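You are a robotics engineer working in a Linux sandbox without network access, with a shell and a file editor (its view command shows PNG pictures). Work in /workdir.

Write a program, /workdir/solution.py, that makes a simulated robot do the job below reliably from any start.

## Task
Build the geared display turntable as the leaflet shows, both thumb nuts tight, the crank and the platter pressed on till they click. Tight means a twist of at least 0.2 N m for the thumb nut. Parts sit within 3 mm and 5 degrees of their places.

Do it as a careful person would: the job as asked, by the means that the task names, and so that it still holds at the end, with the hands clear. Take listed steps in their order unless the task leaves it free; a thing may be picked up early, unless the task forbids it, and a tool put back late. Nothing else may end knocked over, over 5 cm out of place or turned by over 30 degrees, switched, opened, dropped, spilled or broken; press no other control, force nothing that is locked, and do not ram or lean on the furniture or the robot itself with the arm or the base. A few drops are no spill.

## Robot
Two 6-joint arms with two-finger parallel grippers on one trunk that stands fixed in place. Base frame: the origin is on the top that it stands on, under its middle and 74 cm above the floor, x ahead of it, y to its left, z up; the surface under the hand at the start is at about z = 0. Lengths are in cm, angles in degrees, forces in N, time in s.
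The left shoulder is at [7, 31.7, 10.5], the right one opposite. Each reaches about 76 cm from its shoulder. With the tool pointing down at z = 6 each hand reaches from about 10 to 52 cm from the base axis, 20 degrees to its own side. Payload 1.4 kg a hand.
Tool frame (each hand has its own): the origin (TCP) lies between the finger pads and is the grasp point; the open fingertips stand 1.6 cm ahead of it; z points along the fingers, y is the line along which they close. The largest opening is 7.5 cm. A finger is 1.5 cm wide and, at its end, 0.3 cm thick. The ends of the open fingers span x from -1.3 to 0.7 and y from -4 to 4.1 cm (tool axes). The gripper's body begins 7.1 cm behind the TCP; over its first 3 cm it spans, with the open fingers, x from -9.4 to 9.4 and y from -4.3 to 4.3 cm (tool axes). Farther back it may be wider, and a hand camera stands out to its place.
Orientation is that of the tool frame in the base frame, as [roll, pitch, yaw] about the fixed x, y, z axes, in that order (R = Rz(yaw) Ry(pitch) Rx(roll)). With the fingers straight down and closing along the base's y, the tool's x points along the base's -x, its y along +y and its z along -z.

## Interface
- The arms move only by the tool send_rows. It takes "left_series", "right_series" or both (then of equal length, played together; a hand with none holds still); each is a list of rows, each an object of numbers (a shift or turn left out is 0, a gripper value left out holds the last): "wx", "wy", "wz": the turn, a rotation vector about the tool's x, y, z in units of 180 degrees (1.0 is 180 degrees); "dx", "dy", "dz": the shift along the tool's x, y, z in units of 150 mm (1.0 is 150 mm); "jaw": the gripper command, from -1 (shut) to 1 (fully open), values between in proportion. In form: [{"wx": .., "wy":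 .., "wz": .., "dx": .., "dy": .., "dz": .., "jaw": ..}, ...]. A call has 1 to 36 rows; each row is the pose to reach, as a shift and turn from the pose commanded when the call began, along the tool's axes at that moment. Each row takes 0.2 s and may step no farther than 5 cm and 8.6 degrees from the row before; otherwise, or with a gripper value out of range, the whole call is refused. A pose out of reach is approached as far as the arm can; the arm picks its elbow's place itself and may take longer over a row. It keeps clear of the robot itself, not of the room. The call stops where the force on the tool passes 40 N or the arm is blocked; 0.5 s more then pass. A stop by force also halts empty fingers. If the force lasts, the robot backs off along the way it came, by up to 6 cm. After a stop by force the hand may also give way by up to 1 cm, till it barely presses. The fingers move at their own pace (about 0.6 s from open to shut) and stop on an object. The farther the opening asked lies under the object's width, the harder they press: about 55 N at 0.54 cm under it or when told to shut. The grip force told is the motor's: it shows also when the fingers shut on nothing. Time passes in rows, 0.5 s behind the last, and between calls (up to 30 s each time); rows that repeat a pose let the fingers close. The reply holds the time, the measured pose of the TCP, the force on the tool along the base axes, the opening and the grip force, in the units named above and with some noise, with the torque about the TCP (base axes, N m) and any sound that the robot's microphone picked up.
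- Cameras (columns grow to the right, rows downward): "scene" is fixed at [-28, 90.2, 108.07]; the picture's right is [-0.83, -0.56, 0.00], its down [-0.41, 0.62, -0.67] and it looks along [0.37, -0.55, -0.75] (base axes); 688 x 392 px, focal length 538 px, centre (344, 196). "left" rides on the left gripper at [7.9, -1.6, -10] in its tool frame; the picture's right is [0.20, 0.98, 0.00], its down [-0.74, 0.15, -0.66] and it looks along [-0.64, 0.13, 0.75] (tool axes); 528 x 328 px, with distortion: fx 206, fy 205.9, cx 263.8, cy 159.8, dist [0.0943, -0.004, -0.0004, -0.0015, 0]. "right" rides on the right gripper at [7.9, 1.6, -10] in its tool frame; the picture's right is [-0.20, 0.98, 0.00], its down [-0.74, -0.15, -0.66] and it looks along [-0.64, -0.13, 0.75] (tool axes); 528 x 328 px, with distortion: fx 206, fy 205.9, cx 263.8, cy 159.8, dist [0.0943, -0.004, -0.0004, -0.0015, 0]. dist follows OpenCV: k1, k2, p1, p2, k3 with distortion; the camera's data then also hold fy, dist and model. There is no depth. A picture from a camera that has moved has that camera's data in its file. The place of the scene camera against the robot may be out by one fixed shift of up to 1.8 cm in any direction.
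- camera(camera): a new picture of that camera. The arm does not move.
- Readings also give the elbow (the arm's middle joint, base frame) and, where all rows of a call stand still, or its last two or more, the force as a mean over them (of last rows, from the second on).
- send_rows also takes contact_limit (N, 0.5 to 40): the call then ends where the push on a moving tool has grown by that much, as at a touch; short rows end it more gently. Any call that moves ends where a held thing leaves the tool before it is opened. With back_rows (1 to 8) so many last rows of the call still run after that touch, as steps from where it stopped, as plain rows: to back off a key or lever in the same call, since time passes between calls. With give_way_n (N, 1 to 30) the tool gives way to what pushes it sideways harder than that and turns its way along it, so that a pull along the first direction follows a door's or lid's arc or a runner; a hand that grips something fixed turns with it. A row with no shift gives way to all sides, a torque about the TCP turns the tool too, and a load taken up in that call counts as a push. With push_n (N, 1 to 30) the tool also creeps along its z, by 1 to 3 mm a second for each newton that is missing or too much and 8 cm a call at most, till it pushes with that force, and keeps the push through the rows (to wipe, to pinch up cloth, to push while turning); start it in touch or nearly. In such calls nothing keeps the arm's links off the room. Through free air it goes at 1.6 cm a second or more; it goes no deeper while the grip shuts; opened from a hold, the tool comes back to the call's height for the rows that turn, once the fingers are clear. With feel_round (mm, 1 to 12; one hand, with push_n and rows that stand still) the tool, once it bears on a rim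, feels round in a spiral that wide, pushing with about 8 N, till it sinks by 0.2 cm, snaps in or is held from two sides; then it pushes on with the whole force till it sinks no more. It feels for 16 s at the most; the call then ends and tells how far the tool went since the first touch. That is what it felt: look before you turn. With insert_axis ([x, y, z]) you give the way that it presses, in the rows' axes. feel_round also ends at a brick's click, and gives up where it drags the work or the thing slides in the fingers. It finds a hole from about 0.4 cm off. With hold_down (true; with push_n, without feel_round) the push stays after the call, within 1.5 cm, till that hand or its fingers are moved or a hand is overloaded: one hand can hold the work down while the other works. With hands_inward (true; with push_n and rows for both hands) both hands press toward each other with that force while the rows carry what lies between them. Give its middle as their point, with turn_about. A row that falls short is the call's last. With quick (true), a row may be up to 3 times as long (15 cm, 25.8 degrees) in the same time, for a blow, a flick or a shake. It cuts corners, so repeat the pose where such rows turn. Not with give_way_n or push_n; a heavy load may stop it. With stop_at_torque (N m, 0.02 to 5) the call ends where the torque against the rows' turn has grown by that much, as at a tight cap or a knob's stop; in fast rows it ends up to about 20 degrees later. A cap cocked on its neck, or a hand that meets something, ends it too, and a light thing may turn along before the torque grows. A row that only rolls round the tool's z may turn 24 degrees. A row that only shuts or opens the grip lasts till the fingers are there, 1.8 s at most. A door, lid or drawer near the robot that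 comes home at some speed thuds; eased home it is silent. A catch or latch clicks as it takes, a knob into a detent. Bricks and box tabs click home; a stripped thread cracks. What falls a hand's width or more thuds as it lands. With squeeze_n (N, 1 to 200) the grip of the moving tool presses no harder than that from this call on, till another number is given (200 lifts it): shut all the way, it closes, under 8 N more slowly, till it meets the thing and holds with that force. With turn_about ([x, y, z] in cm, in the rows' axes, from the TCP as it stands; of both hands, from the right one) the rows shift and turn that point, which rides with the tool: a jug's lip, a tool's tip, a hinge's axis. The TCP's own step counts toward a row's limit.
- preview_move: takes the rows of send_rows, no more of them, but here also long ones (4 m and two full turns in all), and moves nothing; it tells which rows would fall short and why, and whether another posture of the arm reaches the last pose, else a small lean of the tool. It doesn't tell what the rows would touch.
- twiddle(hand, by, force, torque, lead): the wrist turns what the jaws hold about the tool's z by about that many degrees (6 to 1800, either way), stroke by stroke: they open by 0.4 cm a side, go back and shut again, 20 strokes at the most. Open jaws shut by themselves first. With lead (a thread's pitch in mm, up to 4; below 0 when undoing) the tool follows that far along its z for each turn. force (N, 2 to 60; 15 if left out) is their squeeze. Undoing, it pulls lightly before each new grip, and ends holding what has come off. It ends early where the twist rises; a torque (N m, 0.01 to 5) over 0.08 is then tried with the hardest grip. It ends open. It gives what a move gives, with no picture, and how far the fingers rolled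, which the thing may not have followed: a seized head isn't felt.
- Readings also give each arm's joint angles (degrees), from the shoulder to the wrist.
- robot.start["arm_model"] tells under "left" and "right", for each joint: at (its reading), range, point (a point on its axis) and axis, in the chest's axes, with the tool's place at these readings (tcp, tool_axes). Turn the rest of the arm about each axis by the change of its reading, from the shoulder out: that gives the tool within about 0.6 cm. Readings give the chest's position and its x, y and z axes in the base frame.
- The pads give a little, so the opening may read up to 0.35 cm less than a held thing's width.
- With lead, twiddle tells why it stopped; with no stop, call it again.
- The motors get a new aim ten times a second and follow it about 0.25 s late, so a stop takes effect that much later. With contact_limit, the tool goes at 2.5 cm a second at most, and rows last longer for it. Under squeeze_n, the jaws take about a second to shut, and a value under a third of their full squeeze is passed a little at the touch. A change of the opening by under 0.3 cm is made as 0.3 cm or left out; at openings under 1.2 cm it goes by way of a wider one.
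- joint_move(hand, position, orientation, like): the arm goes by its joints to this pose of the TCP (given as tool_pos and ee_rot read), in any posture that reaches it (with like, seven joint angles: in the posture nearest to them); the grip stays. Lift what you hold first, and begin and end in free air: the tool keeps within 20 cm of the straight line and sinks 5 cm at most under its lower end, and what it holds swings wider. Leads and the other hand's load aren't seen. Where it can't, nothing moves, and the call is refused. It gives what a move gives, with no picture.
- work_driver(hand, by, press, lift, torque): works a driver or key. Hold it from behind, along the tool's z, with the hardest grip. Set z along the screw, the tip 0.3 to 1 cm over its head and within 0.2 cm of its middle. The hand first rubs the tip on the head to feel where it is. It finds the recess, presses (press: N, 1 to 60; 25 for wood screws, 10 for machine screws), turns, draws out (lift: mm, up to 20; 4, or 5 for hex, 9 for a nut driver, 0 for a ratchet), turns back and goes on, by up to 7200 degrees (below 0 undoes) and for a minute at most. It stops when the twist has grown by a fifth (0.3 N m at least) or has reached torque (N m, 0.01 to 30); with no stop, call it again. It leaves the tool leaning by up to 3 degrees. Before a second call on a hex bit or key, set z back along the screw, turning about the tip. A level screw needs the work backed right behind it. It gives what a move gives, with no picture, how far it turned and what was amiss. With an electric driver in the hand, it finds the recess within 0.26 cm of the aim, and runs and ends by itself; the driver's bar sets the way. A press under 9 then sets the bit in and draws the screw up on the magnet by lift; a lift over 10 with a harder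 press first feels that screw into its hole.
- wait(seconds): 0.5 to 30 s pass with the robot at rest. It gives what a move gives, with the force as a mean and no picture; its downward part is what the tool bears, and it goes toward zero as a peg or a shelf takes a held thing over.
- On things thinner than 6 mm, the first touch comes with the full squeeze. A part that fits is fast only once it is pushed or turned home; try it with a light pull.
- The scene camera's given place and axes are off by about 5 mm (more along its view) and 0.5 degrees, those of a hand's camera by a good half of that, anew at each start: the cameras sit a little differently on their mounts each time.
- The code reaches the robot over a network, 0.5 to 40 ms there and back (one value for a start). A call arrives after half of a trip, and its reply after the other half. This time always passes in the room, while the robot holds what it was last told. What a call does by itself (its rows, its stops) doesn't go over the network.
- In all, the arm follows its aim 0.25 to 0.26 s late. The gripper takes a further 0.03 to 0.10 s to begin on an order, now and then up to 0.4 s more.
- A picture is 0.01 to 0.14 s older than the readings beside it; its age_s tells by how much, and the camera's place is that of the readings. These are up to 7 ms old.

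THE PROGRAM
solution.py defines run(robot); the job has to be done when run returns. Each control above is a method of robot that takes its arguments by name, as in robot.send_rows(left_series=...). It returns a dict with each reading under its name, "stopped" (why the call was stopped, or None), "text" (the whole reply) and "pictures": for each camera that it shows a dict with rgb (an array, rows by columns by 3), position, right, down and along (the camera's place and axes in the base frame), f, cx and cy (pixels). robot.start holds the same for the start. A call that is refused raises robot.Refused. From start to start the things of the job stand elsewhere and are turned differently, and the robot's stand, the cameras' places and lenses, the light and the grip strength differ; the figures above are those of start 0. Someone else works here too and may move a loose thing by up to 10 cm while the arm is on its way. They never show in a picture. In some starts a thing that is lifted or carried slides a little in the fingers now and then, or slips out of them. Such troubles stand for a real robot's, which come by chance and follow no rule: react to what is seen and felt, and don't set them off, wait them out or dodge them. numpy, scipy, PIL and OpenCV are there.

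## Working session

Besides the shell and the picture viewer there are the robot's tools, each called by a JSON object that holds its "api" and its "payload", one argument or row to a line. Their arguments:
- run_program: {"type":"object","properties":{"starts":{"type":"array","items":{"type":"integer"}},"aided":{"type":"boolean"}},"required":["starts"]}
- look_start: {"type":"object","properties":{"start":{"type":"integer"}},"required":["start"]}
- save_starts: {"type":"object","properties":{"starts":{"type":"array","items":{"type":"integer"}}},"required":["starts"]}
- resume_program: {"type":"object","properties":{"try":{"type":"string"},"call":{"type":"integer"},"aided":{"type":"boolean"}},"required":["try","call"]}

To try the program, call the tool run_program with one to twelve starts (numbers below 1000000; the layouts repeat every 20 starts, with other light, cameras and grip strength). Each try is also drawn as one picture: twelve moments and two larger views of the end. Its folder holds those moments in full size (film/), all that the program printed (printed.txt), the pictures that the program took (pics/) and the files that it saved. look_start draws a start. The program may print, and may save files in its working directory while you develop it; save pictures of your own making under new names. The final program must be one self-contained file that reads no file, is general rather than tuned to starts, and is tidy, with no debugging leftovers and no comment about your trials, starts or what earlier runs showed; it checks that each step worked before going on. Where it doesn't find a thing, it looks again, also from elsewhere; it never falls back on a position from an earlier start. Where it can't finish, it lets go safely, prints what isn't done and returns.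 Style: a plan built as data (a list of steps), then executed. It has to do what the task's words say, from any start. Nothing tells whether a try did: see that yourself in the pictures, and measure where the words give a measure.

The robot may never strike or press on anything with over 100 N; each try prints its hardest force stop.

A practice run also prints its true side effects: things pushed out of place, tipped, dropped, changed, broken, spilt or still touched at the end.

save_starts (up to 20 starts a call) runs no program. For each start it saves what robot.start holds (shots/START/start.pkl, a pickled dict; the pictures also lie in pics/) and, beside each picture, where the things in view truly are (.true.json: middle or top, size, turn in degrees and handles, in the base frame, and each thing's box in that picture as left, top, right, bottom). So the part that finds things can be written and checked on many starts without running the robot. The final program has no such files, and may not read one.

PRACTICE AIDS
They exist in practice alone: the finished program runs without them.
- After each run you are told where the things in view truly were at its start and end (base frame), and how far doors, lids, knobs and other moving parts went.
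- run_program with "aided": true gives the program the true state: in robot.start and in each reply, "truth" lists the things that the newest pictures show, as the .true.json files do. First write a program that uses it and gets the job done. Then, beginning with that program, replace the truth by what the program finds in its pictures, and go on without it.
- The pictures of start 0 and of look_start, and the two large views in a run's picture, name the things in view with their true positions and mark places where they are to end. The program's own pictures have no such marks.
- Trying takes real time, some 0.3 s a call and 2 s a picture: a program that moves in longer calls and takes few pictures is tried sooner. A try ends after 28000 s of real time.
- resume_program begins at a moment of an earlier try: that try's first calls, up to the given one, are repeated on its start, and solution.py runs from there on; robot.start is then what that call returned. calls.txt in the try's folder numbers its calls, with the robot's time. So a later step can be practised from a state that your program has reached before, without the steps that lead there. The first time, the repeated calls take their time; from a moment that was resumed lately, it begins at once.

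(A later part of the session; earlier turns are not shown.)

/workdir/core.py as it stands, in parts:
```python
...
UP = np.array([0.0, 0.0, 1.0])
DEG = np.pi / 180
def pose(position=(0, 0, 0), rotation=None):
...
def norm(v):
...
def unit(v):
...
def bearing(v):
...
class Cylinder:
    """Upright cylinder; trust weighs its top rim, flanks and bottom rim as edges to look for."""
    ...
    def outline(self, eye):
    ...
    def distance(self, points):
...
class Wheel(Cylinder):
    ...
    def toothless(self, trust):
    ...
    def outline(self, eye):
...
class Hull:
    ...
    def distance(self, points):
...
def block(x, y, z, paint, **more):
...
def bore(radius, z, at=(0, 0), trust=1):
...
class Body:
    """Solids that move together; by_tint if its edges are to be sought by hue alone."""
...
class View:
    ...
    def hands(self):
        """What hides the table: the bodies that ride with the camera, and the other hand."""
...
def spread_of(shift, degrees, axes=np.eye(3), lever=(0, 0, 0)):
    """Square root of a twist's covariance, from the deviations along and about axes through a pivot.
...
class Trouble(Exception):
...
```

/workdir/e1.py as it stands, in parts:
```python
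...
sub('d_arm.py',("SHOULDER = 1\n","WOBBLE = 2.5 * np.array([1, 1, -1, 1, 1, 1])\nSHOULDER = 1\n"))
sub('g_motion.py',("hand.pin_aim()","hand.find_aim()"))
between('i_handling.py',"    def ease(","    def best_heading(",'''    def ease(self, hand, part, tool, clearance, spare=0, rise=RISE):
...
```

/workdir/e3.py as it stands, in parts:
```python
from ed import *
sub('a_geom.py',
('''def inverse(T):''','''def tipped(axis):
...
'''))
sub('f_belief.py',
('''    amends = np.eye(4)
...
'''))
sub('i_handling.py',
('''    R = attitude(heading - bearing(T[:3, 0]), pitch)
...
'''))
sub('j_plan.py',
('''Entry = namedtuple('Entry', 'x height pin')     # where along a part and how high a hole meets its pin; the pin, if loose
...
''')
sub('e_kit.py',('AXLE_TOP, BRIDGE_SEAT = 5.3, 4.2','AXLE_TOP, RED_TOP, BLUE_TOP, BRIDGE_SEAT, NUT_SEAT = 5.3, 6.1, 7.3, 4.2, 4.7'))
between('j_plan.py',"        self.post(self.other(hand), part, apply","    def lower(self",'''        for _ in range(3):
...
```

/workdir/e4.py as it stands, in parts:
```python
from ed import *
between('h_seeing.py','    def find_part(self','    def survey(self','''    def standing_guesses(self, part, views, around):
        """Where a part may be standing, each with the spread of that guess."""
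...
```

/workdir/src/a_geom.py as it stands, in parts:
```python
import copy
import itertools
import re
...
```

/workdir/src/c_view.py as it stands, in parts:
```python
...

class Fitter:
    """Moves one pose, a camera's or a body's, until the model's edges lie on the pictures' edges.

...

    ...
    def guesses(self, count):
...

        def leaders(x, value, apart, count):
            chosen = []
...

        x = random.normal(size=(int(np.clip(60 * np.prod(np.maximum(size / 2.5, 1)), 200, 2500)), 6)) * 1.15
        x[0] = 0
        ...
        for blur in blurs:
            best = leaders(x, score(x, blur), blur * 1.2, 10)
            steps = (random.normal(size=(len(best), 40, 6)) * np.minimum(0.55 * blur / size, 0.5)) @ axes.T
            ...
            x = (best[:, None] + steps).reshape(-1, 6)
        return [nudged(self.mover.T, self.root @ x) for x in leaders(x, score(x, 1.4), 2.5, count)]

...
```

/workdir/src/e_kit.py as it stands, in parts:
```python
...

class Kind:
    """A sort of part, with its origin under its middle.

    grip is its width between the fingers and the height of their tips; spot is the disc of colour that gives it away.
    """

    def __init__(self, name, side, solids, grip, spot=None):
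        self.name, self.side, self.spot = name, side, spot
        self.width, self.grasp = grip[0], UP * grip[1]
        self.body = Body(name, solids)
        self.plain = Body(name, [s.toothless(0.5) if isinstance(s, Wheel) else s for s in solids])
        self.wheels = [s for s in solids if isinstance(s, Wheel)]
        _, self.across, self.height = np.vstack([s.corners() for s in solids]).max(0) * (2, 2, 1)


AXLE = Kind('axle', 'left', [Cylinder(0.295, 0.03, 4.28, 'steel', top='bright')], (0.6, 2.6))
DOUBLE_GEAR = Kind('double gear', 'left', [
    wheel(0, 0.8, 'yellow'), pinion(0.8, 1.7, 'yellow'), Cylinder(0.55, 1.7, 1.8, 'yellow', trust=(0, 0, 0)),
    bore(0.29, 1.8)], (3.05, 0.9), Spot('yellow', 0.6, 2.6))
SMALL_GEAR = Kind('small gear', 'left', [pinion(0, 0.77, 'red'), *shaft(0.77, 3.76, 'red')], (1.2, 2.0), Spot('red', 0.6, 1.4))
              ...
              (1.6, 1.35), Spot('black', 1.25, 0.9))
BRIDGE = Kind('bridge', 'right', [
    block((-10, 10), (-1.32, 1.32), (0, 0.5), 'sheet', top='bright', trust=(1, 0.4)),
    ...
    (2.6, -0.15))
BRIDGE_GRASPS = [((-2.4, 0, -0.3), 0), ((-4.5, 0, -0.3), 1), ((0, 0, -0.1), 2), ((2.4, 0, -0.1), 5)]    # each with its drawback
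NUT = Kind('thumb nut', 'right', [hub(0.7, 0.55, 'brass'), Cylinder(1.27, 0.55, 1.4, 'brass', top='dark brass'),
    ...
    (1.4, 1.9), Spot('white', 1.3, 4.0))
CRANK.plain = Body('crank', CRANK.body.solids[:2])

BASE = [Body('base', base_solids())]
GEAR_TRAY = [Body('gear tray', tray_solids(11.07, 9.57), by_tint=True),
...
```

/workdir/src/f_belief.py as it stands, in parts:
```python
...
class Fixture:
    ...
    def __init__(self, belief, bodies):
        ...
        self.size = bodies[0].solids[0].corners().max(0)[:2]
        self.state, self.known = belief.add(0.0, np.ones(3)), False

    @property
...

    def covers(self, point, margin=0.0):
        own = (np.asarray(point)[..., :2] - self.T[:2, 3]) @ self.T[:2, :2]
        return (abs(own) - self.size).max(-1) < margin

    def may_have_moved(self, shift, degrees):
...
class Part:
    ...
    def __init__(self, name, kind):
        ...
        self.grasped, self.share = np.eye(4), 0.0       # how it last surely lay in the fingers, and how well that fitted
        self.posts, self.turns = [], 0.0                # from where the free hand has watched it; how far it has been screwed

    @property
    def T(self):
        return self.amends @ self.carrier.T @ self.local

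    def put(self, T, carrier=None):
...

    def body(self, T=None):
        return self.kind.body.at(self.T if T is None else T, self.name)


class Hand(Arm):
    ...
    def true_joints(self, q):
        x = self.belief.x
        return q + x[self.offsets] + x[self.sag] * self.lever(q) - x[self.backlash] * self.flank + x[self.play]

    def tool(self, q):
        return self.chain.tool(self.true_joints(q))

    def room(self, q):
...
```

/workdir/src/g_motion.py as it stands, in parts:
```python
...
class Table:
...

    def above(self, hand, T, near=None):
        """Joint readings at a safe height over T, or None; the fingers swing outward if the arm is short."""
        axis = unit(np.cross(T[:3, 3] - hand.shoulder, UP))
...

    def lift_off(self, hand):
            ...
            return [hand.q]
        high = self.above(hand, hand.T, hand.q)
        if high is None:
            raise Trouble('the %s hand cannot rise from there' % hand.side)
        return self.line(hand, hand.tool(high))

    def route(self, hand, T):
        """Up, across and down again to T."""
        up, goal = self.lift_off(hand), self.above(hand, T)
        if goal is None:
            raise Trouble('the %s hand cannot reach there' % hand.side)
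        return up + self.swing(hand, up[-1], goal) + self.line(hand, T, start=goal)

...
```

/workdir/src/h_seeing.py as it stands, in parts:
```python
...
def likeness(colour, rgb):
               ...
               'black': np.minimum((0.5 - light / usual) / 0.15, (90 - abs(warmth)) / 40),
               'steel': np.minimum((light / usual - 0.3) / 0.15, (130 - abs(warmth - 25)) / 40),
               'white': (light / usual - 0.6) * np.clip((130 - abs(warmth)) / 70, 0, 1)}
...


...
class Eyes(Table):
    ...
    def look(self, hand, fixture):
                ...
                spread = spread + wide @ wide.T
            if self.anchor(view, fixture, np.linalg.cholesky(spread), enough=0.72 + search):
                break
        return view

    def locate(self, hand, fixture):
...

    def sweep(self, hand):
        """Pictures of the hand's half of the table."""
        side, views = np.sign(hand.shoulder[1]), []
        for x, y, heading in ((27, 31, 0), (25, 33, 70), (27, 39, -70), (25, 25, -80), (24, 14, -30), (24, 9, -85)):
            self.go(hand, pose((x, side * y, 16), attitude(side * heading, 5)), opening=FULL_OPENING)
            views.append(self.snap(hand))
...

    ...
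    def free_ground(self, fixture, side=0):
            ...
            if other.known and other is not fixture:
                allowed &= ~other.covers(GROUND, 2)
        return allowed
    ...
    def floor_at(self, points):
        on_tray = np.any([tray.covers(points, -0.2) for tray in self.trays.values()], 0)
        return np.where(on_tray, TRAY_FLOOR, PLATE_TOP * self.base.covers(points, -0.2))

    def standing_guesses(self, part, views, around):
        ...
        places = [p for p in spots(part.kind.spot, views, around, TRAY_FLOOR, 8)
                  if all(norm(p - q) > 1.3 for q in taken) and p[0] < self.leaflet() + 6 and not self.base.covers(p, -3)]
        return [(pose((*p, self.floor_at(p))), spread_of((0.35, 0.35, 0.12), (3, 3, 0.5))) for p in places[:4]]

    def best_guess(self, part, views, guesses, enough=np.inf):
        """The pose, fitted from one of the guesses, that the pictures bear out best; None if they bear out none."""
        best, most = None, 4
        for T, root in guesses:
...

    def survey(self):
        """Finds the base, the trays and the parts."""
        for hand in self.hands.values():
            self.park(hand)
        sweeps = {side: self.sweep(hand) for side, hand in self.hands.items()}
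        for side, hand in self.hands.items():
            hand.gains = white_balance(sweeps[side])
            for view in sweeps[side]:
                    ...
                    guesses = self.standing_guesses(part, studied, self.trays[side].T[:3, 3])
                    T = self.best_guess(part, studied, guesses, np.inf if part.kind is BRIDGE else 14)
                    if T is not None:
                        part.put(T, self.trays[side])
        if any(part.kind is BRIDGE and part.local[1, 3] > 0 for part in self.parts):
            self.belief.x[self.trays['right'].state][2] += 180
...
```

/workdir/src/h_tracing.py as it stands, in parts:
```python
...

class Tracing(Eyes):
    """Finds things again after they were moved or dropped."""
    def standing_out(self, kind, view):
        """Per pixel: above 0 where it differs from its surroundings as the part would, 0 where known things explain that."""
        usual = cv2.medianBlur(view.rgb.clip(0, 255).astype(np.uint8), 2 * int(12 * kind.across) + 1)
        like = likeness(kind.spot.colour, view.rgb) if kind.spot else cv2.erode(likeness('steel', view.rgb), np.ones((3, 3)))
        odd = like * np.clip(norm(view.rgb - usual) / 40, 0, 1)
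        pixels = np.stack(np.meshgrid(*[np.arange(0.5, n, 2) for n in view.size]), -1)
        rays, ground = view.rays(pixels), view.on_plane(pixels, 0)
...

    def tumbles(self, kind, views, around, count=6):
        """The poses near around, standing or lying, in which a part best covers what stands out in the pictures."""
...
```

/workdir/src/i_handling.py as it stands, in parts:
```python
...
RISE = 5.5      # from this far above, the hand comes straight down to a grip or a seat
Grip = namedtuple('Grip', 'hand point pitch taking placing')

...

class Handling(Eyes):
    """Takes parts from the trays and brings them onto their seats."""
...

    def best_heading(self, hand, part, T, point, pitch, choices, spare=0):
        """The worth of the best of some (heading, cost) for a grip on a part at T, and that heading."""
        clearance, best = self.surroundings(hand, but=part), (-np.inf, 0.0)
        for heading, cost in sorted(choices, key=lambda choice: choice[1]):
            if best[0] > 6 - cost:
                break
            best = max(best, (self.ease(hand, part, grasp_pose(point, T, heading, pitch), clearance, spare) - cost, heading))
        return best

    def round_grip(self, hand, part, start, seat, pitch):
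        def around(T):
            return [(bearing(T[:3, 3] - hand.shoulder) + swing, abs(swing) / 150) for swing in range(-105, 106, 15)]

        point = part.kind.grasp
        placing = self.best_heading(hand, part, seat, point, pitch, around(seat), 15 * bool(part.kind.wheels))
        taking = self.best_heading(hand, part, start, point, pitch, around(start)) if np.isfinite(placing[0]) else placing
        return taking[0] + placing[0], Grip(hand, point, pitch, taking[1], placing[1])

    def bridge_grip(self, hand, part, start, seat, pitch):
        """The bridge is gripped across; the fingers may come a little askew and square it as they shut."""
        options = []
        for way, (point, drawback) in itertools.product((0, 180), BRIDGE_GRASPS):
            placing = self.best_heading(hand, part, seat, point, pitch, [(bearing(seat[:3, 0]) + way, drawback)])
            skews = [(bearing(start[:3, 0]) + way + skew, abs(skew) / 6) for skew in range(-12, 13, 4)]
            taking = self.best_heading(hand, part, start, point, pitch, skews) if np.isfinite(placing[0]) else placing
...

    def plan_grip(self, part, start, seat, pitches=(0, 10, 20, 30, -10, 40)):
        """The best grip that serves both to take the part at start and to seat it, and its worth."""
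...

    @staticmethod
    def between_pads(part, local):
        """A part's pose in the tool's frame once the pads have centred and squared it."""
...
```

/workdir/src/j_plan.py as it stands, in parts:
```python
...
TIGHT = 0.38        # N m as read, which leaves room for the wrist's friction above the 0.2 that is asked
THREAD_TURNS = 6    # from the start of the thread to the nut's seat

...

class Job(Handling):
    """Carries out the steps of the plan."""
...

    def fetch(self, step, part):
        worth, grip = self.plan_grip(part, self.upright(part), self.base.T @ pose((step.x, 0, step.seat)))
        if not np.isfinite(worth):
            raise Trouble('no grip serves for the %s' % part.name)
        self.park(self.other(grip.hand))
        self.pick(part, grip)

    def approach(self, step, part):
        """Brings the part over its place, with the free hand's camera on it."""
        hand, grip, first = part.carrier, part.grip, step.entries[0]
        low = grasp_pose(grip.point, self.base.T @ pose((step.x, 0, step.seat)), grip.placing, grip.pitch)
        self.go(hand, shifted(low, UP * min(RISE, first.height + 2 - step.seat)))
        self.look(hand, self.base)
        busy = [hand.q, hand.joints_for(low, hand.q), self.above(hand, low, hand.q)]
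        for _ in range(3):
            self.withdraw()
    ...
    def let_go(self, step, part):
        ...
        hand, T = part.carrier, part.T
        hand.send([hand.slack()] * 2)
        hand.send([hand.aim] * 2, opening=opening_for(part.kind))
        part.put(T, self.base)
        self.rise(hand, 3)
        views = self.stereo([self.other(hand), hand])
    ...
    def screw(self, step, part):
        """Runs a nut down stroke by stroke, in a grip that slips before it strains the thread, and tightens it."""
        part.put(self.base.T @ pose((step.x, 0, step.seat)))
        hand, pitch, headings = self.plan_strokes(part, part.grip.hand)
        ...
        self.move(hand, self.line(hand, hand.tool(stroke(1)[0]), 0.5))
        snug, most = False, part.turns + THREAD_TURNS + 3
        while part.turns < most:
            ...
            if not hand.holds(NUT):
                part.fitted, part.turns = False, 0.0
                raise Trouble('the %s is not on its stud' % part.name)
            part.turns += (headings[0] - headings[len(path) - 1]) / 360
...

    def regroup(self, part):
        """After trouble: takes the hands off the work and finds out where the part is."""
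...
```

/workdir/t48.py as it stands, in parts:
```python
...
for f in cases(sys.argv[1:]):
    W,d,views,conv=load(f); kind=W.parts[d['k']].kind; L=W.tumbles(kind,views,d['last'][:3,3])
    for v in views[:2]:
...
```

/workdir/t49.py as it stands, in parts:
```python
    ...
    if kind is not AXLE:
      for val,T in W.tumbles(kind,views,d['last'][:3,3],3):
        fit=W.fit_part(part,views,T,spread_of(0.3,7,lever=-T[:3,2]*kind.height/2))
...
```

View /workdir/v/a.png

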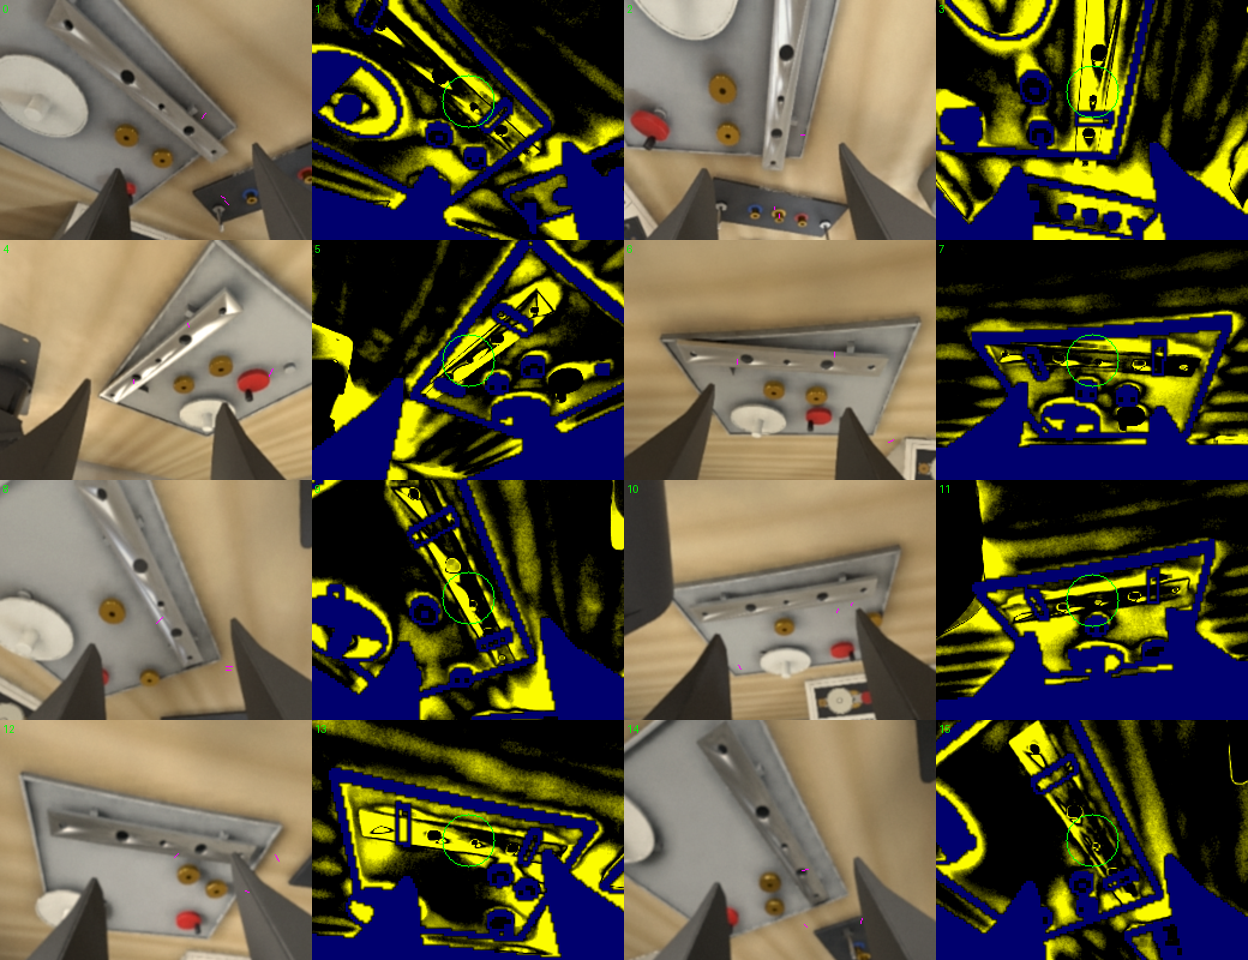

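```bash
cd /workdir; cat > e5.py <<'EOF'
from ed import *
sub('h_seeing.py',("""'steel': np.minimum((light / usual - 0.3) / 0.15, (130 - abs(warmth - 25)) / 40),""",
"""'steel': cv2.erode(np.minimum((light / usual - 0.3) / 0.15, (130 - abs(warmth - 25)) / 40), np.ones((3, 3))),"""))
between('e_kit.py','class Kind:','DOUBLE_GEAR =','''class Kind:
    """A sort of part, with its origin under its middle.

    grip is its width between the fingers and the height of their tips. spot is the disc of colour that gives it away,
    and telltale the body that has this colour. plain is the part without what tells how it is turned.
    """

    def __init__(self, name, side, solids, grip, spot):
        self.name, self.side, self.spot = name, side, spot
        self.width, self.grasp = grip[0], UP * grip[1]
        self.body = self.telltale = Body(name, solids)
        self.plain = Body(name, [s.toothless(0.5) if isinstance(s, Wheel) else s for s in solids])
        self.wheels = [s for s in solids if isinstance(s, Wheel)]
        self.corners = np.vstack([s.corners() for s in solids])
        self.height = self.corners[:, 2].max()


AXLE = Kind('axle', 'left', [Cylinder(0.295, 0.03, 4.28, 'steel', top='bright')], (0.6, 2.6), Spot('steel', 2, 0.3))
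''')
between('e_kit.py','BRIDGE = Kind','BRIDGE_GRASPS','''BRIDGE_HOLES = [(-STUD_X, 0.33), (YELLOW_X, 0.33), (STUD_X, 0.33), (RED_X, 0.63), (BLUE_X, 0.63)]
BRIDGE = Kind('bridge', 'right', [block((-10, 10), (-1.32, 1.32), (0, 0.5), 'sheet', top='bright', trust=(1, 0.4)),
                                  *(bore(radius, 0.5, (x, 0)) for x, radius in BRIDGE_HOLES)], (2.6, -0.15), Spot('black', 0.5, 0.6))
BRIDGE.telltale = Body('holes', [Cylinder(radius, 0.4, 0.6, 'hole', (x, 0)) for x, radius in BRIDGE_HOLES])
''')
between('h_tracing.py','        usual = cv2.median','        pixels =','''        usual = cv2.medianBlur(view.rgb.clip(0, 255).astype(np.uint8), 2 * int(24 * kind.spot.radius) + 1)
        odd = likeness(kind.spot.colour, view.rgb) * np.clip(norm(view.rgb - usual) / 40, 0, 1)
''')
between('h_tracing.py','    def tumbles(self',None,'''    def tumbles(self, kind, views, last):
        """The poses near the last known one, standing or lying, in which a part best covers what stands out, with their scores."""
        random, middle = np.random.default_rng(0), kind.body.middle
        corners, maps = kind.corners - middle, [self.standing_out(kind, view) for view in views]
        points = random.uniform(corners.min(0) - 0.9, corners.max(0) + 0.9, (20000, 3))
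        depth = kind.telltale.distance(points + middle)
        points = np.vstack([points[depth < 0][:40], points[(depth > 0.4) & (depth < 0.9)][:40]])

        def resting_height(at, R):
            return self.floor_at(at) - (R.as_matrix()[:, 2] @ corners.T).min(1)

        def score(at, R, step=1):
            world = np.einsum('nij,kj->nki', R.as_matrix(), points[::step]) + at[:, None]
            inside, outside = np.split(np.mean([sample(m, v.project(world)) * v.sees(at)[:, None] for m, v in zip(maps, views)], 0), 2, 1)
            afloat = at[:, 2] - resting_height(at, R)
            return inside.mean(1) - outside.clip(0).mean(1) - (-0.35 - afloat).clip(0) - 0.03 * at[:, 2]

        n = 40000
        tilts = random.normal(0, min(0.2, 0.7 / kind.body.reach), n) + 90 * DEG * (random.random(n) < 0.6) * (kind.height > kind.spot.radius)
        R = Rotation.from_rotvec(unit(random.normal(size=(n, 3)) * (1, 1, 0)) * tilts[:, None]) * \\
            Rotation.from_rotvec(np.outer(random.normal(bearing(last[:3, 0]), 15, n), UP), degrees=True)
        at = last[:3, 3] + random.normal(0, 6, (n, 3))
        at[:, 2] = resting_height(at, R) + random.exponential(0.5, n)
        value = score(at, R, 4)
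        for spread, count, room in ((0.5, 200, 0.6), (0.35, 80, 0.8), (0.25, 40, 1), (0.15, 20, 1), (0.1, 16, 1), (0.06, 12, 1)):
            best = np.repeat(leaders(at, value, room, count), 40)
            steps = random.normal(0, spread, (2, len(best), 3)) * (np.arange(len(best)) % 40 > 0)[:, None]
            at, R = at[best] + steps[0], Rotation.from_rotvec(steps[1] * 1.3 / kind.body.reach) * R[best]
            value = score(at, R)
        return [(value[k], pose(at[k], R[k].as_matrix()) @ pose(-middle)) for k in leaders(at, value, 1, 5)]
''')
between('c_view.py','        def leaders(x','        x = random.normal','')
sub('c_view.py',("best = leaders(x, score(x, blur), blur * 1.2, 10)","best = x[leaders(x @ axes * size, score(x, blur), blur * 1.2, 10, 300)]"),
("for x in leaders(x, score(x, 1.4), 2.5, count)]","for x in x[leaders(x @ axes * size, score(x, 1.4), 2.5, count, 300)]]"),
('''class Fitter:''','''def leaders(points, value, room, count, among=6000):
    """The numbers of the best points, no two of which lie within room of each other."""
    chosen = []
    for k in np.argsort(-value)[:among].tolist():
        if len(chosen) < count and (norm(points[chosen] - points[k]) > room).all():
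            chosen.append(k)
    return chosen


class Fitter:'''))
for f in ('t47.py','t48.py','t49.py'):
    s=open(f).read().replace("tumbles(kind,views,d['last'][:3,3],3)","tumbles(kind,views,d['last'])[:3]").replace("tumbles(kind,views,d['last'][:3,3])","tumbles(kind,views,d['last'])"); open(f,'w').write(s)
EOF
python e5.py; python build.py; timeout 280 python t49.py bridge 62_7 60_3 59_11 59_4; timeout 280 python t47.py axle
```

```text
59_11 crank 22 5s 22[0.39 2v22*] || 0.50/0.78/39[1.22 157v22*] 0.48/0.35/0 0.46/0.93/58[0.16 23v22*]
59_4 small gear 81 5s 0[0.75 3v81*] || 0.43/0.73/34[0.17 82v81*] 0.36/0.35/0 0.31/0.73/35[0.15 82v81*]
59_8 bridge 0 9s 6 9 0 0 || 0.22/0.83/46[0.08 0v0*] 0.05/0.83/46[0.09 1v0*] 0.04/0.83/46[0.08 0v0*]
60_3 double gear 18 6s 7[0.84 3v18*] || 0.38/0.41/0[1.08 13v18*] 0.35/0.38/0[0.88 47v18*] 0.34/0.66/25[0.14 18v18*]
60_8 bridge 0 6s 0[0.59 0v0*] 0[1.00 0v0*] 2 2 || 0.06/0.79/50[0.05 2v0*] 0.00/0.00/0 0.00/0.29/0
62_7 spacer 90 5s 2[0.98 1v90*] 0 4[0.57 0v90*] 0 || 0.39/0.86/49[0.12 90v90*] 0.38/0.53/16[1.02 42v90*] 0.23/0.48/8
62_8 bridge 0 5s 22[0.11 0v0*] 7[0.94 0v0*] 0 0 || 0.05/0.21/0 0.03/0.25/0 0.02/0.24/0
63_8 bridge 0 7s 20[0.06 0v0*] 4[0.11 0v0*] 0 0 || 0.10/0.66/23[0.08 2v0*] 0.01/0.07/0 0.00/0.11/0
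58_0 64 1.5s 1.4s 0.15 0.63/97 [0.09>0.28 69v64*] | 0.15 0.67/105 [1.05>0.88 80v64*] | 0.10 0.70/94 [1.01>0.83 84v64*] | 0.10 0.63/99 -
58_1 0 1.7s 1.2s 0.25 0.63/130 [0.40>0.34 132v64] | 0.21 0.57/107 - | 0.20 0.65/115 [0.71>0.67 65v64] | 0.16 0.70/66 [1.37>1.18 33v0]
58_2 69 1.3s 1.1s 0.37 0.71/153 [0.42>0.08 107v69*] | 0.33 0.59/126 - | 0.31 0.55/96 [1.16>0.77 115v69*] | 0.29 0.71/112 [1.10>0.95 65v90]
59_0 0 1.4s 1.1s 0.40 0.83/172 [0.39>0.16 1v0*] | 0.22 0.48/101 [0.75>0.81 50v0*] | 0.21 0.54/83 [1.18>1.18 41v0*] | 0.20 0.40/76 -
59_1 110 4.1s 1.1s 0.38 0.60/126 [0.45>0.40 104v110*] | 0.31 0.59/114 [1.22>1.01 95v110*] | 0.26 0.55/120 - | 0.25 0.40/78 [1.17>0.97 110v110*]
59_2 90 4.1s 1.0s 0.47 0.71/117 [0.30>0.24 92v90*] | 0.44 0.65/129 [0.22>0.23 114v110] | 0.35 0.52/103 - | 0.34 0.58/77 [0.95>1.05 90v110]
60_0 90 2.6s 1.2s 0.20 0.43/88 [0.81>0.77 92v90*] | 0.19 0.74/154 [0.59>0.56 88v90*] | 0.17 0.63/134 [1.41>1.92 123v90*] | 0.17 0.45/89 -
60_1 90 2.4s 0.7s 0.25 0.88/59 - | 0.25 0.53/26 [0.74>1.12 38v90*] | 0.24 0.63/92 [0.47>0.33 92v90] | 0.23 0.50/35 -
60_2 90 4.0s 1.0s 0.31 0.71/150 [0.39>0.21 98v90] | 0.26 0.43/59 [1.62>1.45 99v90] | 0.21 0.72/72 [1.63>1.47 36v90] | 0.20 0.62/110 [1.43>1.05 56v90]
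61_0 90 2.7s 1.1s 0.39 0.75/149 [0.36>0.11 89v90*] | 0.33 0.74/155 [0.98>0.78 66v90*] | 0.27 0.65/136 [1.27>1.02 67v90*] | 0.22 0.60/71 [1.33>1.61 29v0]
61_1 90 4.9s 1.1s 0.35 0.64/133 [0.49>0.53 101v90] | 0.27 0.56/101 [0.70>0.69 89v90] | 0.25 0.63/134 - | 0.24 0.51/96 [1.40>1.33 77v90]
61_2 0 3.6s 1.2s 0.33 0.68/118 [0.45>0.42 91v90] | 0.32 0.73/160 [0.33>0.21 92v90] | 0.29 0.66/140 [0.92>0.96 115v90] | 0.26 0.73/147 -
62_0 90 2.5s 1.2s 0.32 0.71/121 [0.52>0.51 97v90*] | 0.20 0.51/93 [1.53>1.33 93v90*] | 0.20 0.56/105 [1.44>1.35 128v90*] | 0.18 0.59/129 [1.53>1.49 139v90*]
62_1 0 1.6s 1.2s 0.36 0.64/102 [0.92>0.71 88v90] | 0.32 0.66/134 [1.25>1.10 54v90] | 0.23 0.68/108 [0.21>0.09 86v90] | 0.20 0.66/133 [1.21>1.20 98v90]
62_2 90 3.4s 1.0s 0.41 0.78/164 [1.29>1.13 61v90] | 0.34 0.63/54 [1.05>1.12 89v90] | 0.27 0.68/104 [0.53>0.59 105v90] | 0.24 0.64/126 -
63_0 0 3.3s 0.9s 0.24 0.51/36 - | 0.19 0.57/31 - | 0.18 0.41/53 - | 0.18 0.42/42 -
63_1 109 1.8s 1.0s 0.41 0.53/72 [0.40>0.16 110v109*] | 0.27 0.55/52 [0.86>1.01 85v109*] | 0.24 0.43/62 - | 0.24 0.71/52 -
63_2 90 2.7s 1.0s 0.36 0.57/78 [0.39>0.36 66v108] | 0.28 0.61/48 - | 0.28 0.59/80 [0.25>0.41 100v90*] | 0.27 0.53/76 -
```

```bash
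cd /workdir; cat > e6.py <<'EOF'
from ed import *
sub('a_geom.py',('import copy\n','import contextlib\nimport copy\n'))
sub('f_belief.py',
('''        self.state, self.known = belief.add(0.0, np.ones(3)), False
''','''        self.state, self.known, self.in_sight = belief.add(0.0, np.ones(3)), False, True
'''),
('''    def covers(self, point, margin=0.0):
        own = (np.asarray(point)[..., :2] - self.T[:2, 3]) @ self.T[:2, :2]
        return (abs(own) - self.size).max(-1) < margin
''','''    def beyond(self, points):
        """How far points lie outside its outline."""
        own = (np.asarray(points)[..., :2] - self.T[:2, 3]) @ self.T[:2, :2]
        return (abs(own) - self.size).max(-1)
'''),
('''        self.posts, self.turns = [], 0.0                # from where the free hand has watched it; how far it has been screwed
''','''        self.posts, self.sightings = [], []             # from where it has been watched, and where it was thought to have fallen
        self.turns = 0.0
'''),
('''        return self.amends @ self.carrier.T @ self.local
''','''        return self.amends @ self.carrier.T @ self.local if self.carrier else self.local
'''),
('''    def body(self, T=None):''','''    def lose(self):
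        """From now on its pose only tells where it was last known to be."""
        self.local, self.carrier, self.fitted, self.turns = self.T, None, False, 0.0

    def body(self, T=None):'''))
sub('h_seeing.py',
('allowed &= ~other.covers(GROUND, 2)','allowed &= other.beyond(GROUND) > 2'),
('''        on_tray = np.any([tray.covers(points, -0.2) for tray in self.trays.values()], 0)
        return np.where(on_tray, TRAY_FLOOR, PLATE_TOP * self.base.covers(points, -0.2))
''','''        on_tray = np.any([tray.beyond(points) < -0.2 for tray in self.trays.values()], 0)
        return np.where(on_tray, TRAY_FLOOR, PLATE_TOP * (self.base.beyond(points) < -0.2))
'''),
('and not self.base.covers(p, -3)]','and self.base.beyond(p) > -3]'),
('''enough=0.72 + search):
                break
''','''enough=0.72 + search):
                break
        fixture.in_sight = bool(view.anchor)
'''),
('''    def best_guess(self, part, views, guesses, enough=np.inf):''','''    def best_guess(self, part, views, guesses, least, enough=np.inf):'''),
('best, most = None, 4','best, most = None, least'),
('guesses, np.inf if part.kind is BRIDGE else 14)','guesses, 4, np.inf if part.kind is BRIDGE else 14)'),
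('''                    if T is not None:
                        part.put(T, self.trays[side])
''','''                    if T is None:
                        part.local = self.trays[side].T
                    else:
                        part.put(T, self.trays[side])
'''),
('if any(part.kind is BRIDGE and part.local[1, 3] > 0 for','if any(part.kind is BRIDGE and part.carrier and part.local[1, 3] > 0 for'),
('''    def sweep(self, hand):
        """Pictures of the hand's half of the table."""''','''    def sweep(self, hand, nearer):
        """Pictures of the hand's half of the table."""'''),
('pose((x, side * y, 16), attitude(side * heading, 5))','pose((x - nearer, side * y, 16), attitude(side * heading, 5))'),
('''    def survey(self):
        """Finds the base, the trays and the parts."""
''','''    def survey(self, nearer):
        """Finds the base, the trays and the parts; nearer shifts the viewpoints toward the robot."""
        for part in self.parts:
            part.lose()
'''),
('self.sweep(hand) for','self.sweep(hand, nearer) for'),
('hand.gains = white_balance(sweeps[side])','hand.gains = hand.gains * white_balance(sweeps[side])'))
open('/workdir/src/h_tracing.py','a').write('''
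    def nearest(self, point):
        return min(self.fixtures, key=lambda fixture: fixture.beyond(point))

    def study(self, hand, target, swings=(0, 50, -50)):
        """Pictures of target from several sides; a fixture that should be there but is in none of them is found anew."""
        fixture = self.nearest(target)
        self.park(self.other(hand))
        views = [self.look(hand, fixture) for _ in self.visit(hand, np.r_[target[:2], 1], swings)]
        fixture.in_sight = any(view.anchor for view in views)
        if views and not fixture.in_sight and fixture.beyond(target) < 0:
            views, fixture.in_sight = self.find_fixture(hand, fixture, views), True
        return views

    def recognise(self, part, views, near):
        """The pose of a part that these pictures show near a pose, standing or fallen; or None."""
        kind, guesses = part.kind, self.standing_guesses(part, views, near[:3, 3])
        fallen = sorted([(score - 0.1 * sum(norm(apply(T, kind.body.middle) - p) < 1.5 for p in part.sightings), T)
                         for score, T in self.tumbles(kind, views, near)], key=lambda option: -option[0])
        fits = [self.fit_part(part, views, T, spread_of(0.3, 7, lever=-T[:3, :3] @ kind.body.middle)) for _, T in fallen]
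        if kind is not AXLE:
            guesses += [(fit.T, spread_of(0.15, 1.5)) for fit in fits if fit.share > 0.5]
        T = self.best_guess(part, views, guesses, 12 if kind in (AXLE, BRIDGE) else 5)
        if T is None and kind is AXLE and fallen[0][0] > 0.14:      # two parallel edges prove little by themselves
            T = fits[0].T
            part.sightings.append(apply(T, kind.body.middle))
        return T

    def search(self, part, seat):
        """Looks for a part on its seat and around where it was last known, then farther and farther afield."""
        last = part.T
        afield = sorted(itertools.product((20, 34), range(-45, 46, 18), [0]), key=lambda p: norm(p - last[:3, 3]))
        for k, target in enumerate([last[:3, 3]] * 2 + list(np.array(afield, float))):
            hand = min(self.hands.values(), key=lambda h: norm(h.shoulder - target))
            views = self.study(hand, target, (25, -80, 80, -25) if k == 1 else (0, 50, -50))
            if not views:
                continue
            T = self.best_guess(part, views, [(self.base.T @ seat, spread_of((0.08, 0.08, 0.3), (2, 2, 1)))], 12)
            T = self.recognise(part, views, pose(target, last[:3, :3])) if T is None else T
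            if T is not None:
                part.put(flipped(part, T) if part.kind in REVERSIBLE and lean(T) > 90 else T, self.nearest(T[:3, 3]))
                return
        raise Trouble('the %s is nowhere to be seen' % part.name)
''')
sub('h_tracing.py',('class Tracing(Eyes):','''def flipped(part, T):
    return T @ pose(UP * part.kind.height, turn((np.pi, 0, 0)))


class Tracing(Eyes):'''))
sub('e_kit.py',("CRANK.plain = Body('crank', CRANK.body.solids[:2])\n","CRANK.plain = Body('crank', CRANK.body.solids[:2])\nREVERSIBLE = (AXLE, SPACER)\n"),
("((2.4, 0, -0.1), 5)]    # each with its drawback","((2.4, 0, -0.1), 5),\n                 ((-2.4, 0, 0.1), 7)]       # each with its drawback"))
sub('i_handling.py',('class Handling(Eyes):','class Handling(Tracing):'))
between('i_handling.py','    def best_heading(self','    def bridge_grip(self','''    def best_heading(self, hand, part, T, point, pitch, choices, spare=0):
        """The worth of the best of some (heading, cost) for a grip on a part at T, and that heading."""
        clearance, best = self.surroundings(hand, but=part), (-np.inf, 0.0)
        tools = {heading: grasp_pose(point, T, heading, pitch) for heading, _ in choices}
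        for cost, heading in sorted((cost + (180 - lean(tools[heading])) / 24, heading) for heading, cost in choices):
            if best[0] > 6 - cost:
                break
            if lean(tools[heading]) > 118:
                best = max(best, (self.ease(hand, part, tools[heading], clearance, spare) - cost, heading))
        return best

    def round_grip(self, hand, part, start, seat, pitch):
        def around(T):
            outward = bearing(T[:3, 3] - hand.shoulder)
            headings = (outward if lean(T) < 30 else bearing(T[:3, 2])) + np.arange(-180, 180, 15)
            swings = [abs(wrapped(bearing(tipped(T[:3, 2]) @ attitude(heading)[:, 1]) - 90 - outward)) for heading in headings]
            return [(heading, swing / 150) for heading, swing in zip(headings, swings) if swing < 110]

        point = part.kind.grasp
        placing = self.best_heading(hand, part, seat, point, pitch, around(seat), 15 * bool(part.kind.wheels))
        taking = self.best_heading(hand, part, start, point, pitch, around(start)) if np.isfinite(placing[0]) else placing
        return taking[0] + placing[0], Grip(hand, point, pitch, taking[1], placing[1])

''')
between('i_handling.py','    def plan_grip(self','    @staticmethod\n    def between_pads','''    def plan_grip(self, part, seat=None):
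        """The best grip that serves both to take the part and to bring it to a seat, or None; without a seat, just to take it."""
        choose, starts = self.bridge_grip if part.kind is BRIDGE else self.round_grip, [self.upright(part)]
        if part.kind in REVERSIBLE and lean(part.T) > 45:
            starts.append(flipped(part, part.T))
        best = (-np.inf, None, starts[0])
        for pitch in PITCHES if lean(part.T) < 10 else STEEP_PITCHES:
            if best[0] > 10.5 - abs(pitch) / 12:
                break
            for hand, start in itertools.product(self.hands.values(), starts):
                best = max(best, (*choose(hand, part, start, start if seat is None else seat, pitch), start), key=lambda option: option[0])
        if best[2] is not starts[0]:
            part.put(best[2])
        return best[1]

    def upright(self, part):
        return part.T if lean(part.T) > 2.5 else levelled(part.T)

    def refit_standing(self, hand, part, spread, thorough):
        """Looks at a part that is to be picked; tells whether it is where it was thought to be."""
        view = self.look(hand, part.carrier)
        T, spin = part.T, 2.5 if part.kind.wheels or part.kind is BRIDGE or lean(part.T) > 10 else 0.5
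        root = spread_of((spread, spread, 0.12), (2.5, 2.5, spin))
        if part.kind is AXLE and lean(T) < 10:
            root = spread_of((spread / 2, spread / 2, 0.1), (1, 1, spin))
        fit = self.fit_part(part, [view], T, root, thorough)
        if fit.share < 0.5 or fit.found < 14:
            return False
        part.put(hand.T @ hand.mount @ inverse(view.T) @ fit.T)
        return True

    def pick(self, part, grip):
        hand, opening, fallen = grip.hand, opening_for(part.kind), lean(part.T) > 45

        def tool(lift=0.0):
            T = self.upright(part)
            held = grasp_pose(grip.point, T, grip.taking, grip.pitch)
            return shifted(held, (UP if fallen else T[:3, 2]) * lift)

        above = apply(part.T, part.kind.corners)[:, 2].max() - apply(part.T, grip.point)[2] + 1.2
        self.park(self.other(hand))
        self.go(hand, tool(min(RISE, above + 2.5)), opening=opening + 2)
        if not self.refit_standing(hand, part, 0.4, True):
            raise Trouble('the %s is not where it was' % part.name)
        self.move(hand, self.line(hand, tool(above), 1.0), opening=opening)
        self.refit_standing(hand, part, 0.15, False)
        self.move(hand, self.line(hand, tool(), 0.6))
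        self.refit_standing(hand, part, 0.1, False)
        hand.settle(self.line(hand, tool())[-1], TIPS, across=0.06, height=0.08)
        if fallen:
            hand.bear_down(TIPS, 0.5, 2)
        local, up = inverse(hand.T) @ part.T, UP if fallen else part.T[:3, 2]
        hand.send([hand.aim] * 3, opening=0, squeeze_n=200)
        if not hand.holds(part.kind):
            raise Trouble('the fingers missed the %s' % part.name)
        part.carrier, part.grip, part.share = hand, grip, float(fallen)
        part.local = part.grasped = self.between_pads(part, local)
        self.move(hand, self.line(hand, shifted(hand.T, up * 1.8), 0.3), learn=False, rest=0)

    def set_down(self, part):
        """Leaves the held part, leaning as it does, on a free patch that both hands reach if there is one."""
        hand, points = part.carrier, GROUND.reshape(-1, 3).copy()
        points[:, 2] = self.floor_at(points) + 0.35
        free = (np.min([body.distance(points) for body in self.standing()], 0) > 0.3) & (self.base.beyond(points) > 0)
        free &= (points[:, 0] > 14) & (points[:, 0] < self.leaflet())
        room = cv2.distanceTransform(free.reshape(GROUND.shape[:2]).astype(np.uint8), cv2.DIST_L2, 3) * CELL
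        clearance, own = self.surroundings(hand), apply(part.local, part.kind.corners)
        places = GROUND[::3, ::3][room[::3, ::3] > 3]
        for place, swing in itertools.product(sorted(places, key=lambda p: norm((p - (27, 0, 0)) * (2, 1, 0))), (0, 45, -45, 80, -80)):
            T = pose(rotation=yawed(bearing(place - hand.shoulder) + swing + 90 - bearing(hand.T[:3, 1])) @ hand.T[:3, :3])
            corners = apply(T, own)
            T[:3, 3] = np.r_[place[:2] - corners[:, :2].mean(0), self.floor_at(place) - corners[:, 2].min()]
            if sample(room, (apply(T, own)[:, 1::-1] - GROUND[0, 0, 1::-1]) / CELL).min() > 2.2 and \\
                    self.ease(hand, part, shifted(T, UP * 0.6), clearance) > 3:
                self.go(hand, shifted(T, UP * 1.5))
                hand.bear_down(TIPS, 2.5, 3)
                self.open_up(hand, part)
                part.lose()
                self.rise(hand, 3)
                return
        raise Trouble('there is no room to set the %s down' % part.name)

    @staticmethod
    def open_up(hand, part):
        hand.send([hand.slack()] * 2)
        hand.send([hand.aim] * 2, opening=opening_for(part.kind))

''')
sub('i_handling.py',("Grip = namedtuple(","PITCHES = (0, 10, 20, 30, -10, 40)\nSTEEP_PITCHES = (0, 15, -15, 30, -30, 38, -38, 46, -46, 55, -55, 75, -75, 90, -90)      # for a part that leans or lies\nGrip = namedtuple("))
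between('j_plan.py','    def fetch(self','    def approach(self','''    def fetch(self, step, part):
        """Picks the part up; where no grip serves for its seat too, it is first moved to a handier place."""
        grip = self.plan_grip(part, self.base.T @ seat_of(step))
        if not grip:
            grip = self.plan_grip(part)
            if grip:
                self.pick(part, grip)
                self.set_down(part)
                self.search(part, seat_of(step))
                grip = self.plan_grip(part, self.base.T @ seat_of(step))
        if not grip:
            raise Trouble('no grip serves for the %s' % part.name)
        self.pick(part, grip)

''')
sub('j_plan.py',('''        low = grasp_pose(grip.point, self.base.T @ pose((step.x, 0, step.seat)), grip.placing, grip.pitch)
        self.go(hand, shifted(low, UP * min(RISE, first.height + 2 - step.seat)))
        self.look(hand, self.base)
        busy = [hand.q, hand.joints_for(low, hand.q), self.above(hand, low, hand.q)]
''','''
        def low():
            return grasp_pose(grip.point, self.base.T @ seat_of(step), grip.placing, grip.pitch)

        self.go(hand, hand.tool(self.above(hand, low(), insist=True)))
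        self.locate(hand, self.base)
        self.go(hand, shifted(low(), UP * min(RISE, first.height + 2 - step.seat)))
        busy = [hand.q, self.line(hand, low())[-1], self.above(hand, low(), hand.q, insist=True)]
'''),
('''class Job(Handling):''','''def seat_of(step):
    return pose((step.x, 0, step.seat))


class Job(Handling):'''),
('''        hand.send([hand.slack()] * 2)
        hand.send([hand.aim] * 2, opening=opening_for(part.kind))
        part.put(T, self.base)
''','''        self.open_up(hand, part)
        part.put(T, self.base)
'''),
("part.put(self.base.T @ pose((step.x, 0, step.seat)))","part.put(self.base.T @ seat_of(step))"),
("snug, most = False, part.turns","snug, most = part.turns > 0, part.turns"),
("                part.fitted, part.turns = False, 0.0\n","                part.lose()\n"),
('''THREAD_TURNS = 6 ''','''ATTEMPTS = 6
SETBACKS = (Trouble, np.linalg.LinAlgError)
THREAD_TURNS = 6 '''))
sub('g_motion.py',('def above(self, hand, T, near=None):\n        """Joint readings at a safe height over T, or None;','def above(self, hand, T, near=None, insist=False):\n        """Joint readings at a safe height over T, or None;'),
('''                return q
        return None
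''','''                return q
        if insist:
            raise Trouble('the %s hand cannot get above there' % hand.side)
        return None
'''),
('''        high = self.above(hand, hand.T, hand.q)
        if high is None:
            raise Trouble('the %s hand cannot rise from there' % hand.side)
        return self.line(hand, hand.tool(high))
''','''        return self.line(hand, hand.tool(self.above(hand, hand.T, hand.q, insist=True)))
'''),
('''self.above(hand, T)
        if goal is None:
            raise Trouble('the %s hand cannot reach there' % hand.side)
''','''self.above(hand, T, insist=True)
'''))
between('j_plan.py','    def regroup(self',None,'''    def seated(self, step, part):
        """Whether the part stands on its pin as far down as it goes by itself."""
        T, top = inverse(self.base.T) @ part.T, STUD_TOP + 0.3 if part.kind is NUT else step.seat + 0.6
        return norm(T[:2, 3] - (step.x, 0)) < 0.5 and T[2, 3] < top and lean(T) < 12

    def back_off(self, part):
        """After trouble: takes the hands off the work; a part that is neither fitted nor held counts as lost."""
        with contextlib.suppress(*SETBACKS):
            self.withdraw()
        for hand in self.hands.values():
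            with contextlib.suppress(*SETBACKS):
                hand.send([hand.slack()] * 2)
                if hand is part.carrier and not hand.holds(part.kind):
                    part.lose()
                if hand is not part.carrier:
                    hand.send([hand.aim] * 2, opening=max(hand.width, opening_for(part.kind)))
                self.move(hand, self.lift_off(hand))
        if not part.fitted and isinstance(part.carrier, Fixture):
            part.lose()

    def take_stock(self, step, part, attempt):
        """Finds again what has gone out of sight; a grip that has failed repeatedly is given up."""
        held = isinstance(part.carrier, Hand)
        if not self.base.in_sight:
            self.study(self.other(part.carrier) if held else self.hands[part.kind.side], self.base.T[:3, 3])
        if held and attempt == 3 and part.kind is not AXLE:
            self.set_down(part)
        if part.carrier is None:
            self.search(part, seat_of(step))
            part.fitted = step.seating != 'press' and self.seated(step, part)

    def carry_out(self, step):
        """Does one step and tells whether it worked; after trouble it puts things right and tries again."""
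        part = self.part(step.name)
        for attempt in range(ATTEMPTS):
            try:
                self.take_stock(step, part, attempt)
                if not part.fitted:
                    if not isinstance(part.carrier, Hand):
                        self.fetch(step, part)
                    self.mount(step, part)
                if part.kind is NUT:
                    self.screw(step, part)
                return True
            except SETBACKS as trouble:
                print('%s: %s' % (step.name, trouble))
                self.back_off(part)
        return False

    def get_bearings(self):
        """Surveys the table, if need be again from other viewpoints; tells whether that worked."""
        for nearer in (0, 4, -4):
            try:
                self.survey(nearer)
                return True
            except SETBACKS as trouble:
                print('survey: %s' % trouble)
        return False

    def stand_down(self):
        """Sets down what is still held and takes the hands clear."""
        for part in self.parts:
            if isinstance(part.carrier, Hand):
                with contextlib.suppress(*SETBACKS):
                    self.set_down(part)
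        for hand in self.hands.values():
            with contextlib.suppress(*SETBACKS):
                self.park(hand)


def run(robot):
    job, to_do = Job(robot, PLAN), list(PLAN)
    if job.get_bearings():
        while to_do and job.carry_out(to_do[0]):
            to_do.pop(0)
    job.stand_down()
    print('Not done: %s.' % ', '.join(step.name for step in to_do) if to_do else 'The turntable is built.')
''')
EOF
python e6.py; python build.py; python -c "import core"; grep -n "covers" src/*.py; ls -la v/fits027.pkl
```

```text
src/h_tracing.py:26:        """The poses near the last known one, standing or lying, in which a part best covers what stands out, with their scores."""
-rw-r--r-- 1 agent agent 460994 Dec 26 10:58 v/fits027.pkl
```

```bash
cd /workdir; cat > t50.py <<'EOF'
from tl import *
res=pickle.load(open('v/fits027.pkl','rb'))
for k in range(13):
    out=[]
    for run,steps in res.items():
        if k<len(steps):
            for c,n,name,nv,share,found,T in steps[k]:
                if c=='let_go': out.append(f"{share:.2f}/{found:.0f}/{T[2,3]-PLAN[k].seat:+.2f}/{norm(T[:2,3]-(PLAN[k].x,0)):.2f}".replace('0.','.'))
    print(PLAN[k].name[:10],*out)
EOF
python t50.py
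```

```text
red axle .73/66/-.05/.04 .73/75/+.08/.01 .61/67/+.39/.03 .77/77/-.07/.05 .83/82/-.00/.01 .85/83/-.01/.03 .81/80/+.02/.01 .74/72/-.06/.03 .81/81/+.00/.04 .79/65/+.02/.02
yellow axl .76/77/+.01/.03 .81/85/+.05/.42 .73/74/+.06/.02 .81/79/-.05/.02 .85/85/-.01/.02 .81/81/-.00/.03 .77/77/+.01/.01 .76/76/-.05/.01 .71/69/-.08/.06 .83/85/+.09/.02
blue axle .76/76/+.04/.02 .81/83/+.06/.03 .66/66/+.01/.09 .81/80/-.02/.02 .76/76/-.11/.04 .81/81/+.01/.06 .79/78/-.02/.02 .82/81/-.03/.02 .71/71/-.01/.06 .84/84/+.01/.04
yellow gea .76/235/+.02/.03 .84/245/+.01/.02 .76/226/+.01/.03 .83/246/-.01/.03 .80/244/+.01/.02 .82/257/+.03/.04 .86/268/-.01/.02 .86/258/+.02/.05 .84/251/-.02/.04 .93/271/+.03/.02
red gear .70/169/+.08/.05 .73/168/+.04/.02 .68/163/+.05/.04 .84/175/+.03/.02 .83/197/+.04/.04 .79/190/+.05/.05 .80/178/+.02/.03 .69/167/+.05/.02 .77/165/+.01/.06 .79/170/+.07/.04
blue gear .73/230/+.05/.04 .77/250/+.05/.05 .76/252/+.03/.02 .77/260/+.01/.02 .71/216/+.03/.01 .79/275/+.03/.04 .86/298/+.01/.04 .81/255/+.02/.05 .71/250/-.01/.03 .74/241/+.01/.01
first spac .66/90/+.02/.08 .84/116/+.08/.04 .47/64/+.12/.03 .81/99/-.05/.04 .73/100/+.02/.06 .79/111/-.01/.06 .77/109/-.04/.03 .79/109/+.03/.06 .67/94/+.02/.01 .70/99/+.06/.07
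second spa .60/61/+.03/.05 .61/72/+.05/.03 .70/98/+.06/.05 .80/112/+.02/.05 .68/94/+.02/.04 .70/97/+.06/.10 .78/108/-.00/.09 .71/89/+.03/.04 .65/91/+.03/.07 .69/95/+.08/.03
bridge .77/249/-.01/.03 .85/148/+.06/.07 .77/262/+.04/.07 .81/222/+.05/.05 .77/216/-.03/.03 .87/263/-.01/.03 .85/278/+.02/.11 .91/291/-.01/.11 .79/209/+.00/.03 .84/259/+.01/.05
first thum .78/108/+.44/.03 .72/99/+.56/.03 .72/100/+.55/.02 .73/100/+.55/.02 .72/100/+.31/.19 .74/104/+.51/.08 .69/97/+.52/.08 .80/110/+.54/.06 .78/107/+.51/.03 .67/95/+.54/.02
second thu .68/94/+.53/.04 .79/109/+.51/.05 .72/99/+.51/.07 .81/110/+.50/.07 .72/99/+.49/.05 .74/102/+.56/.00 .80/112/+.48/.07 .79/110/+.56/.05
crank .51/51/+.25/.17 .54/53/+.30/.15 .62/63/+.01/.03 .44/42/+.48/.18 .55/56/+.21/.14 .65/63/+.27/.12 .59/59/+.05/.02 .63/64/+.19/.07
platter .90/93/+.01/.10 .88/91/+.00/.04 .94/93/-.03/.07 .87/89/+.06/.11 .91/94/+.03/.08 .91/94/+.03/.07 .88/90/+.08/.10 .83/85/+.01/.11
```

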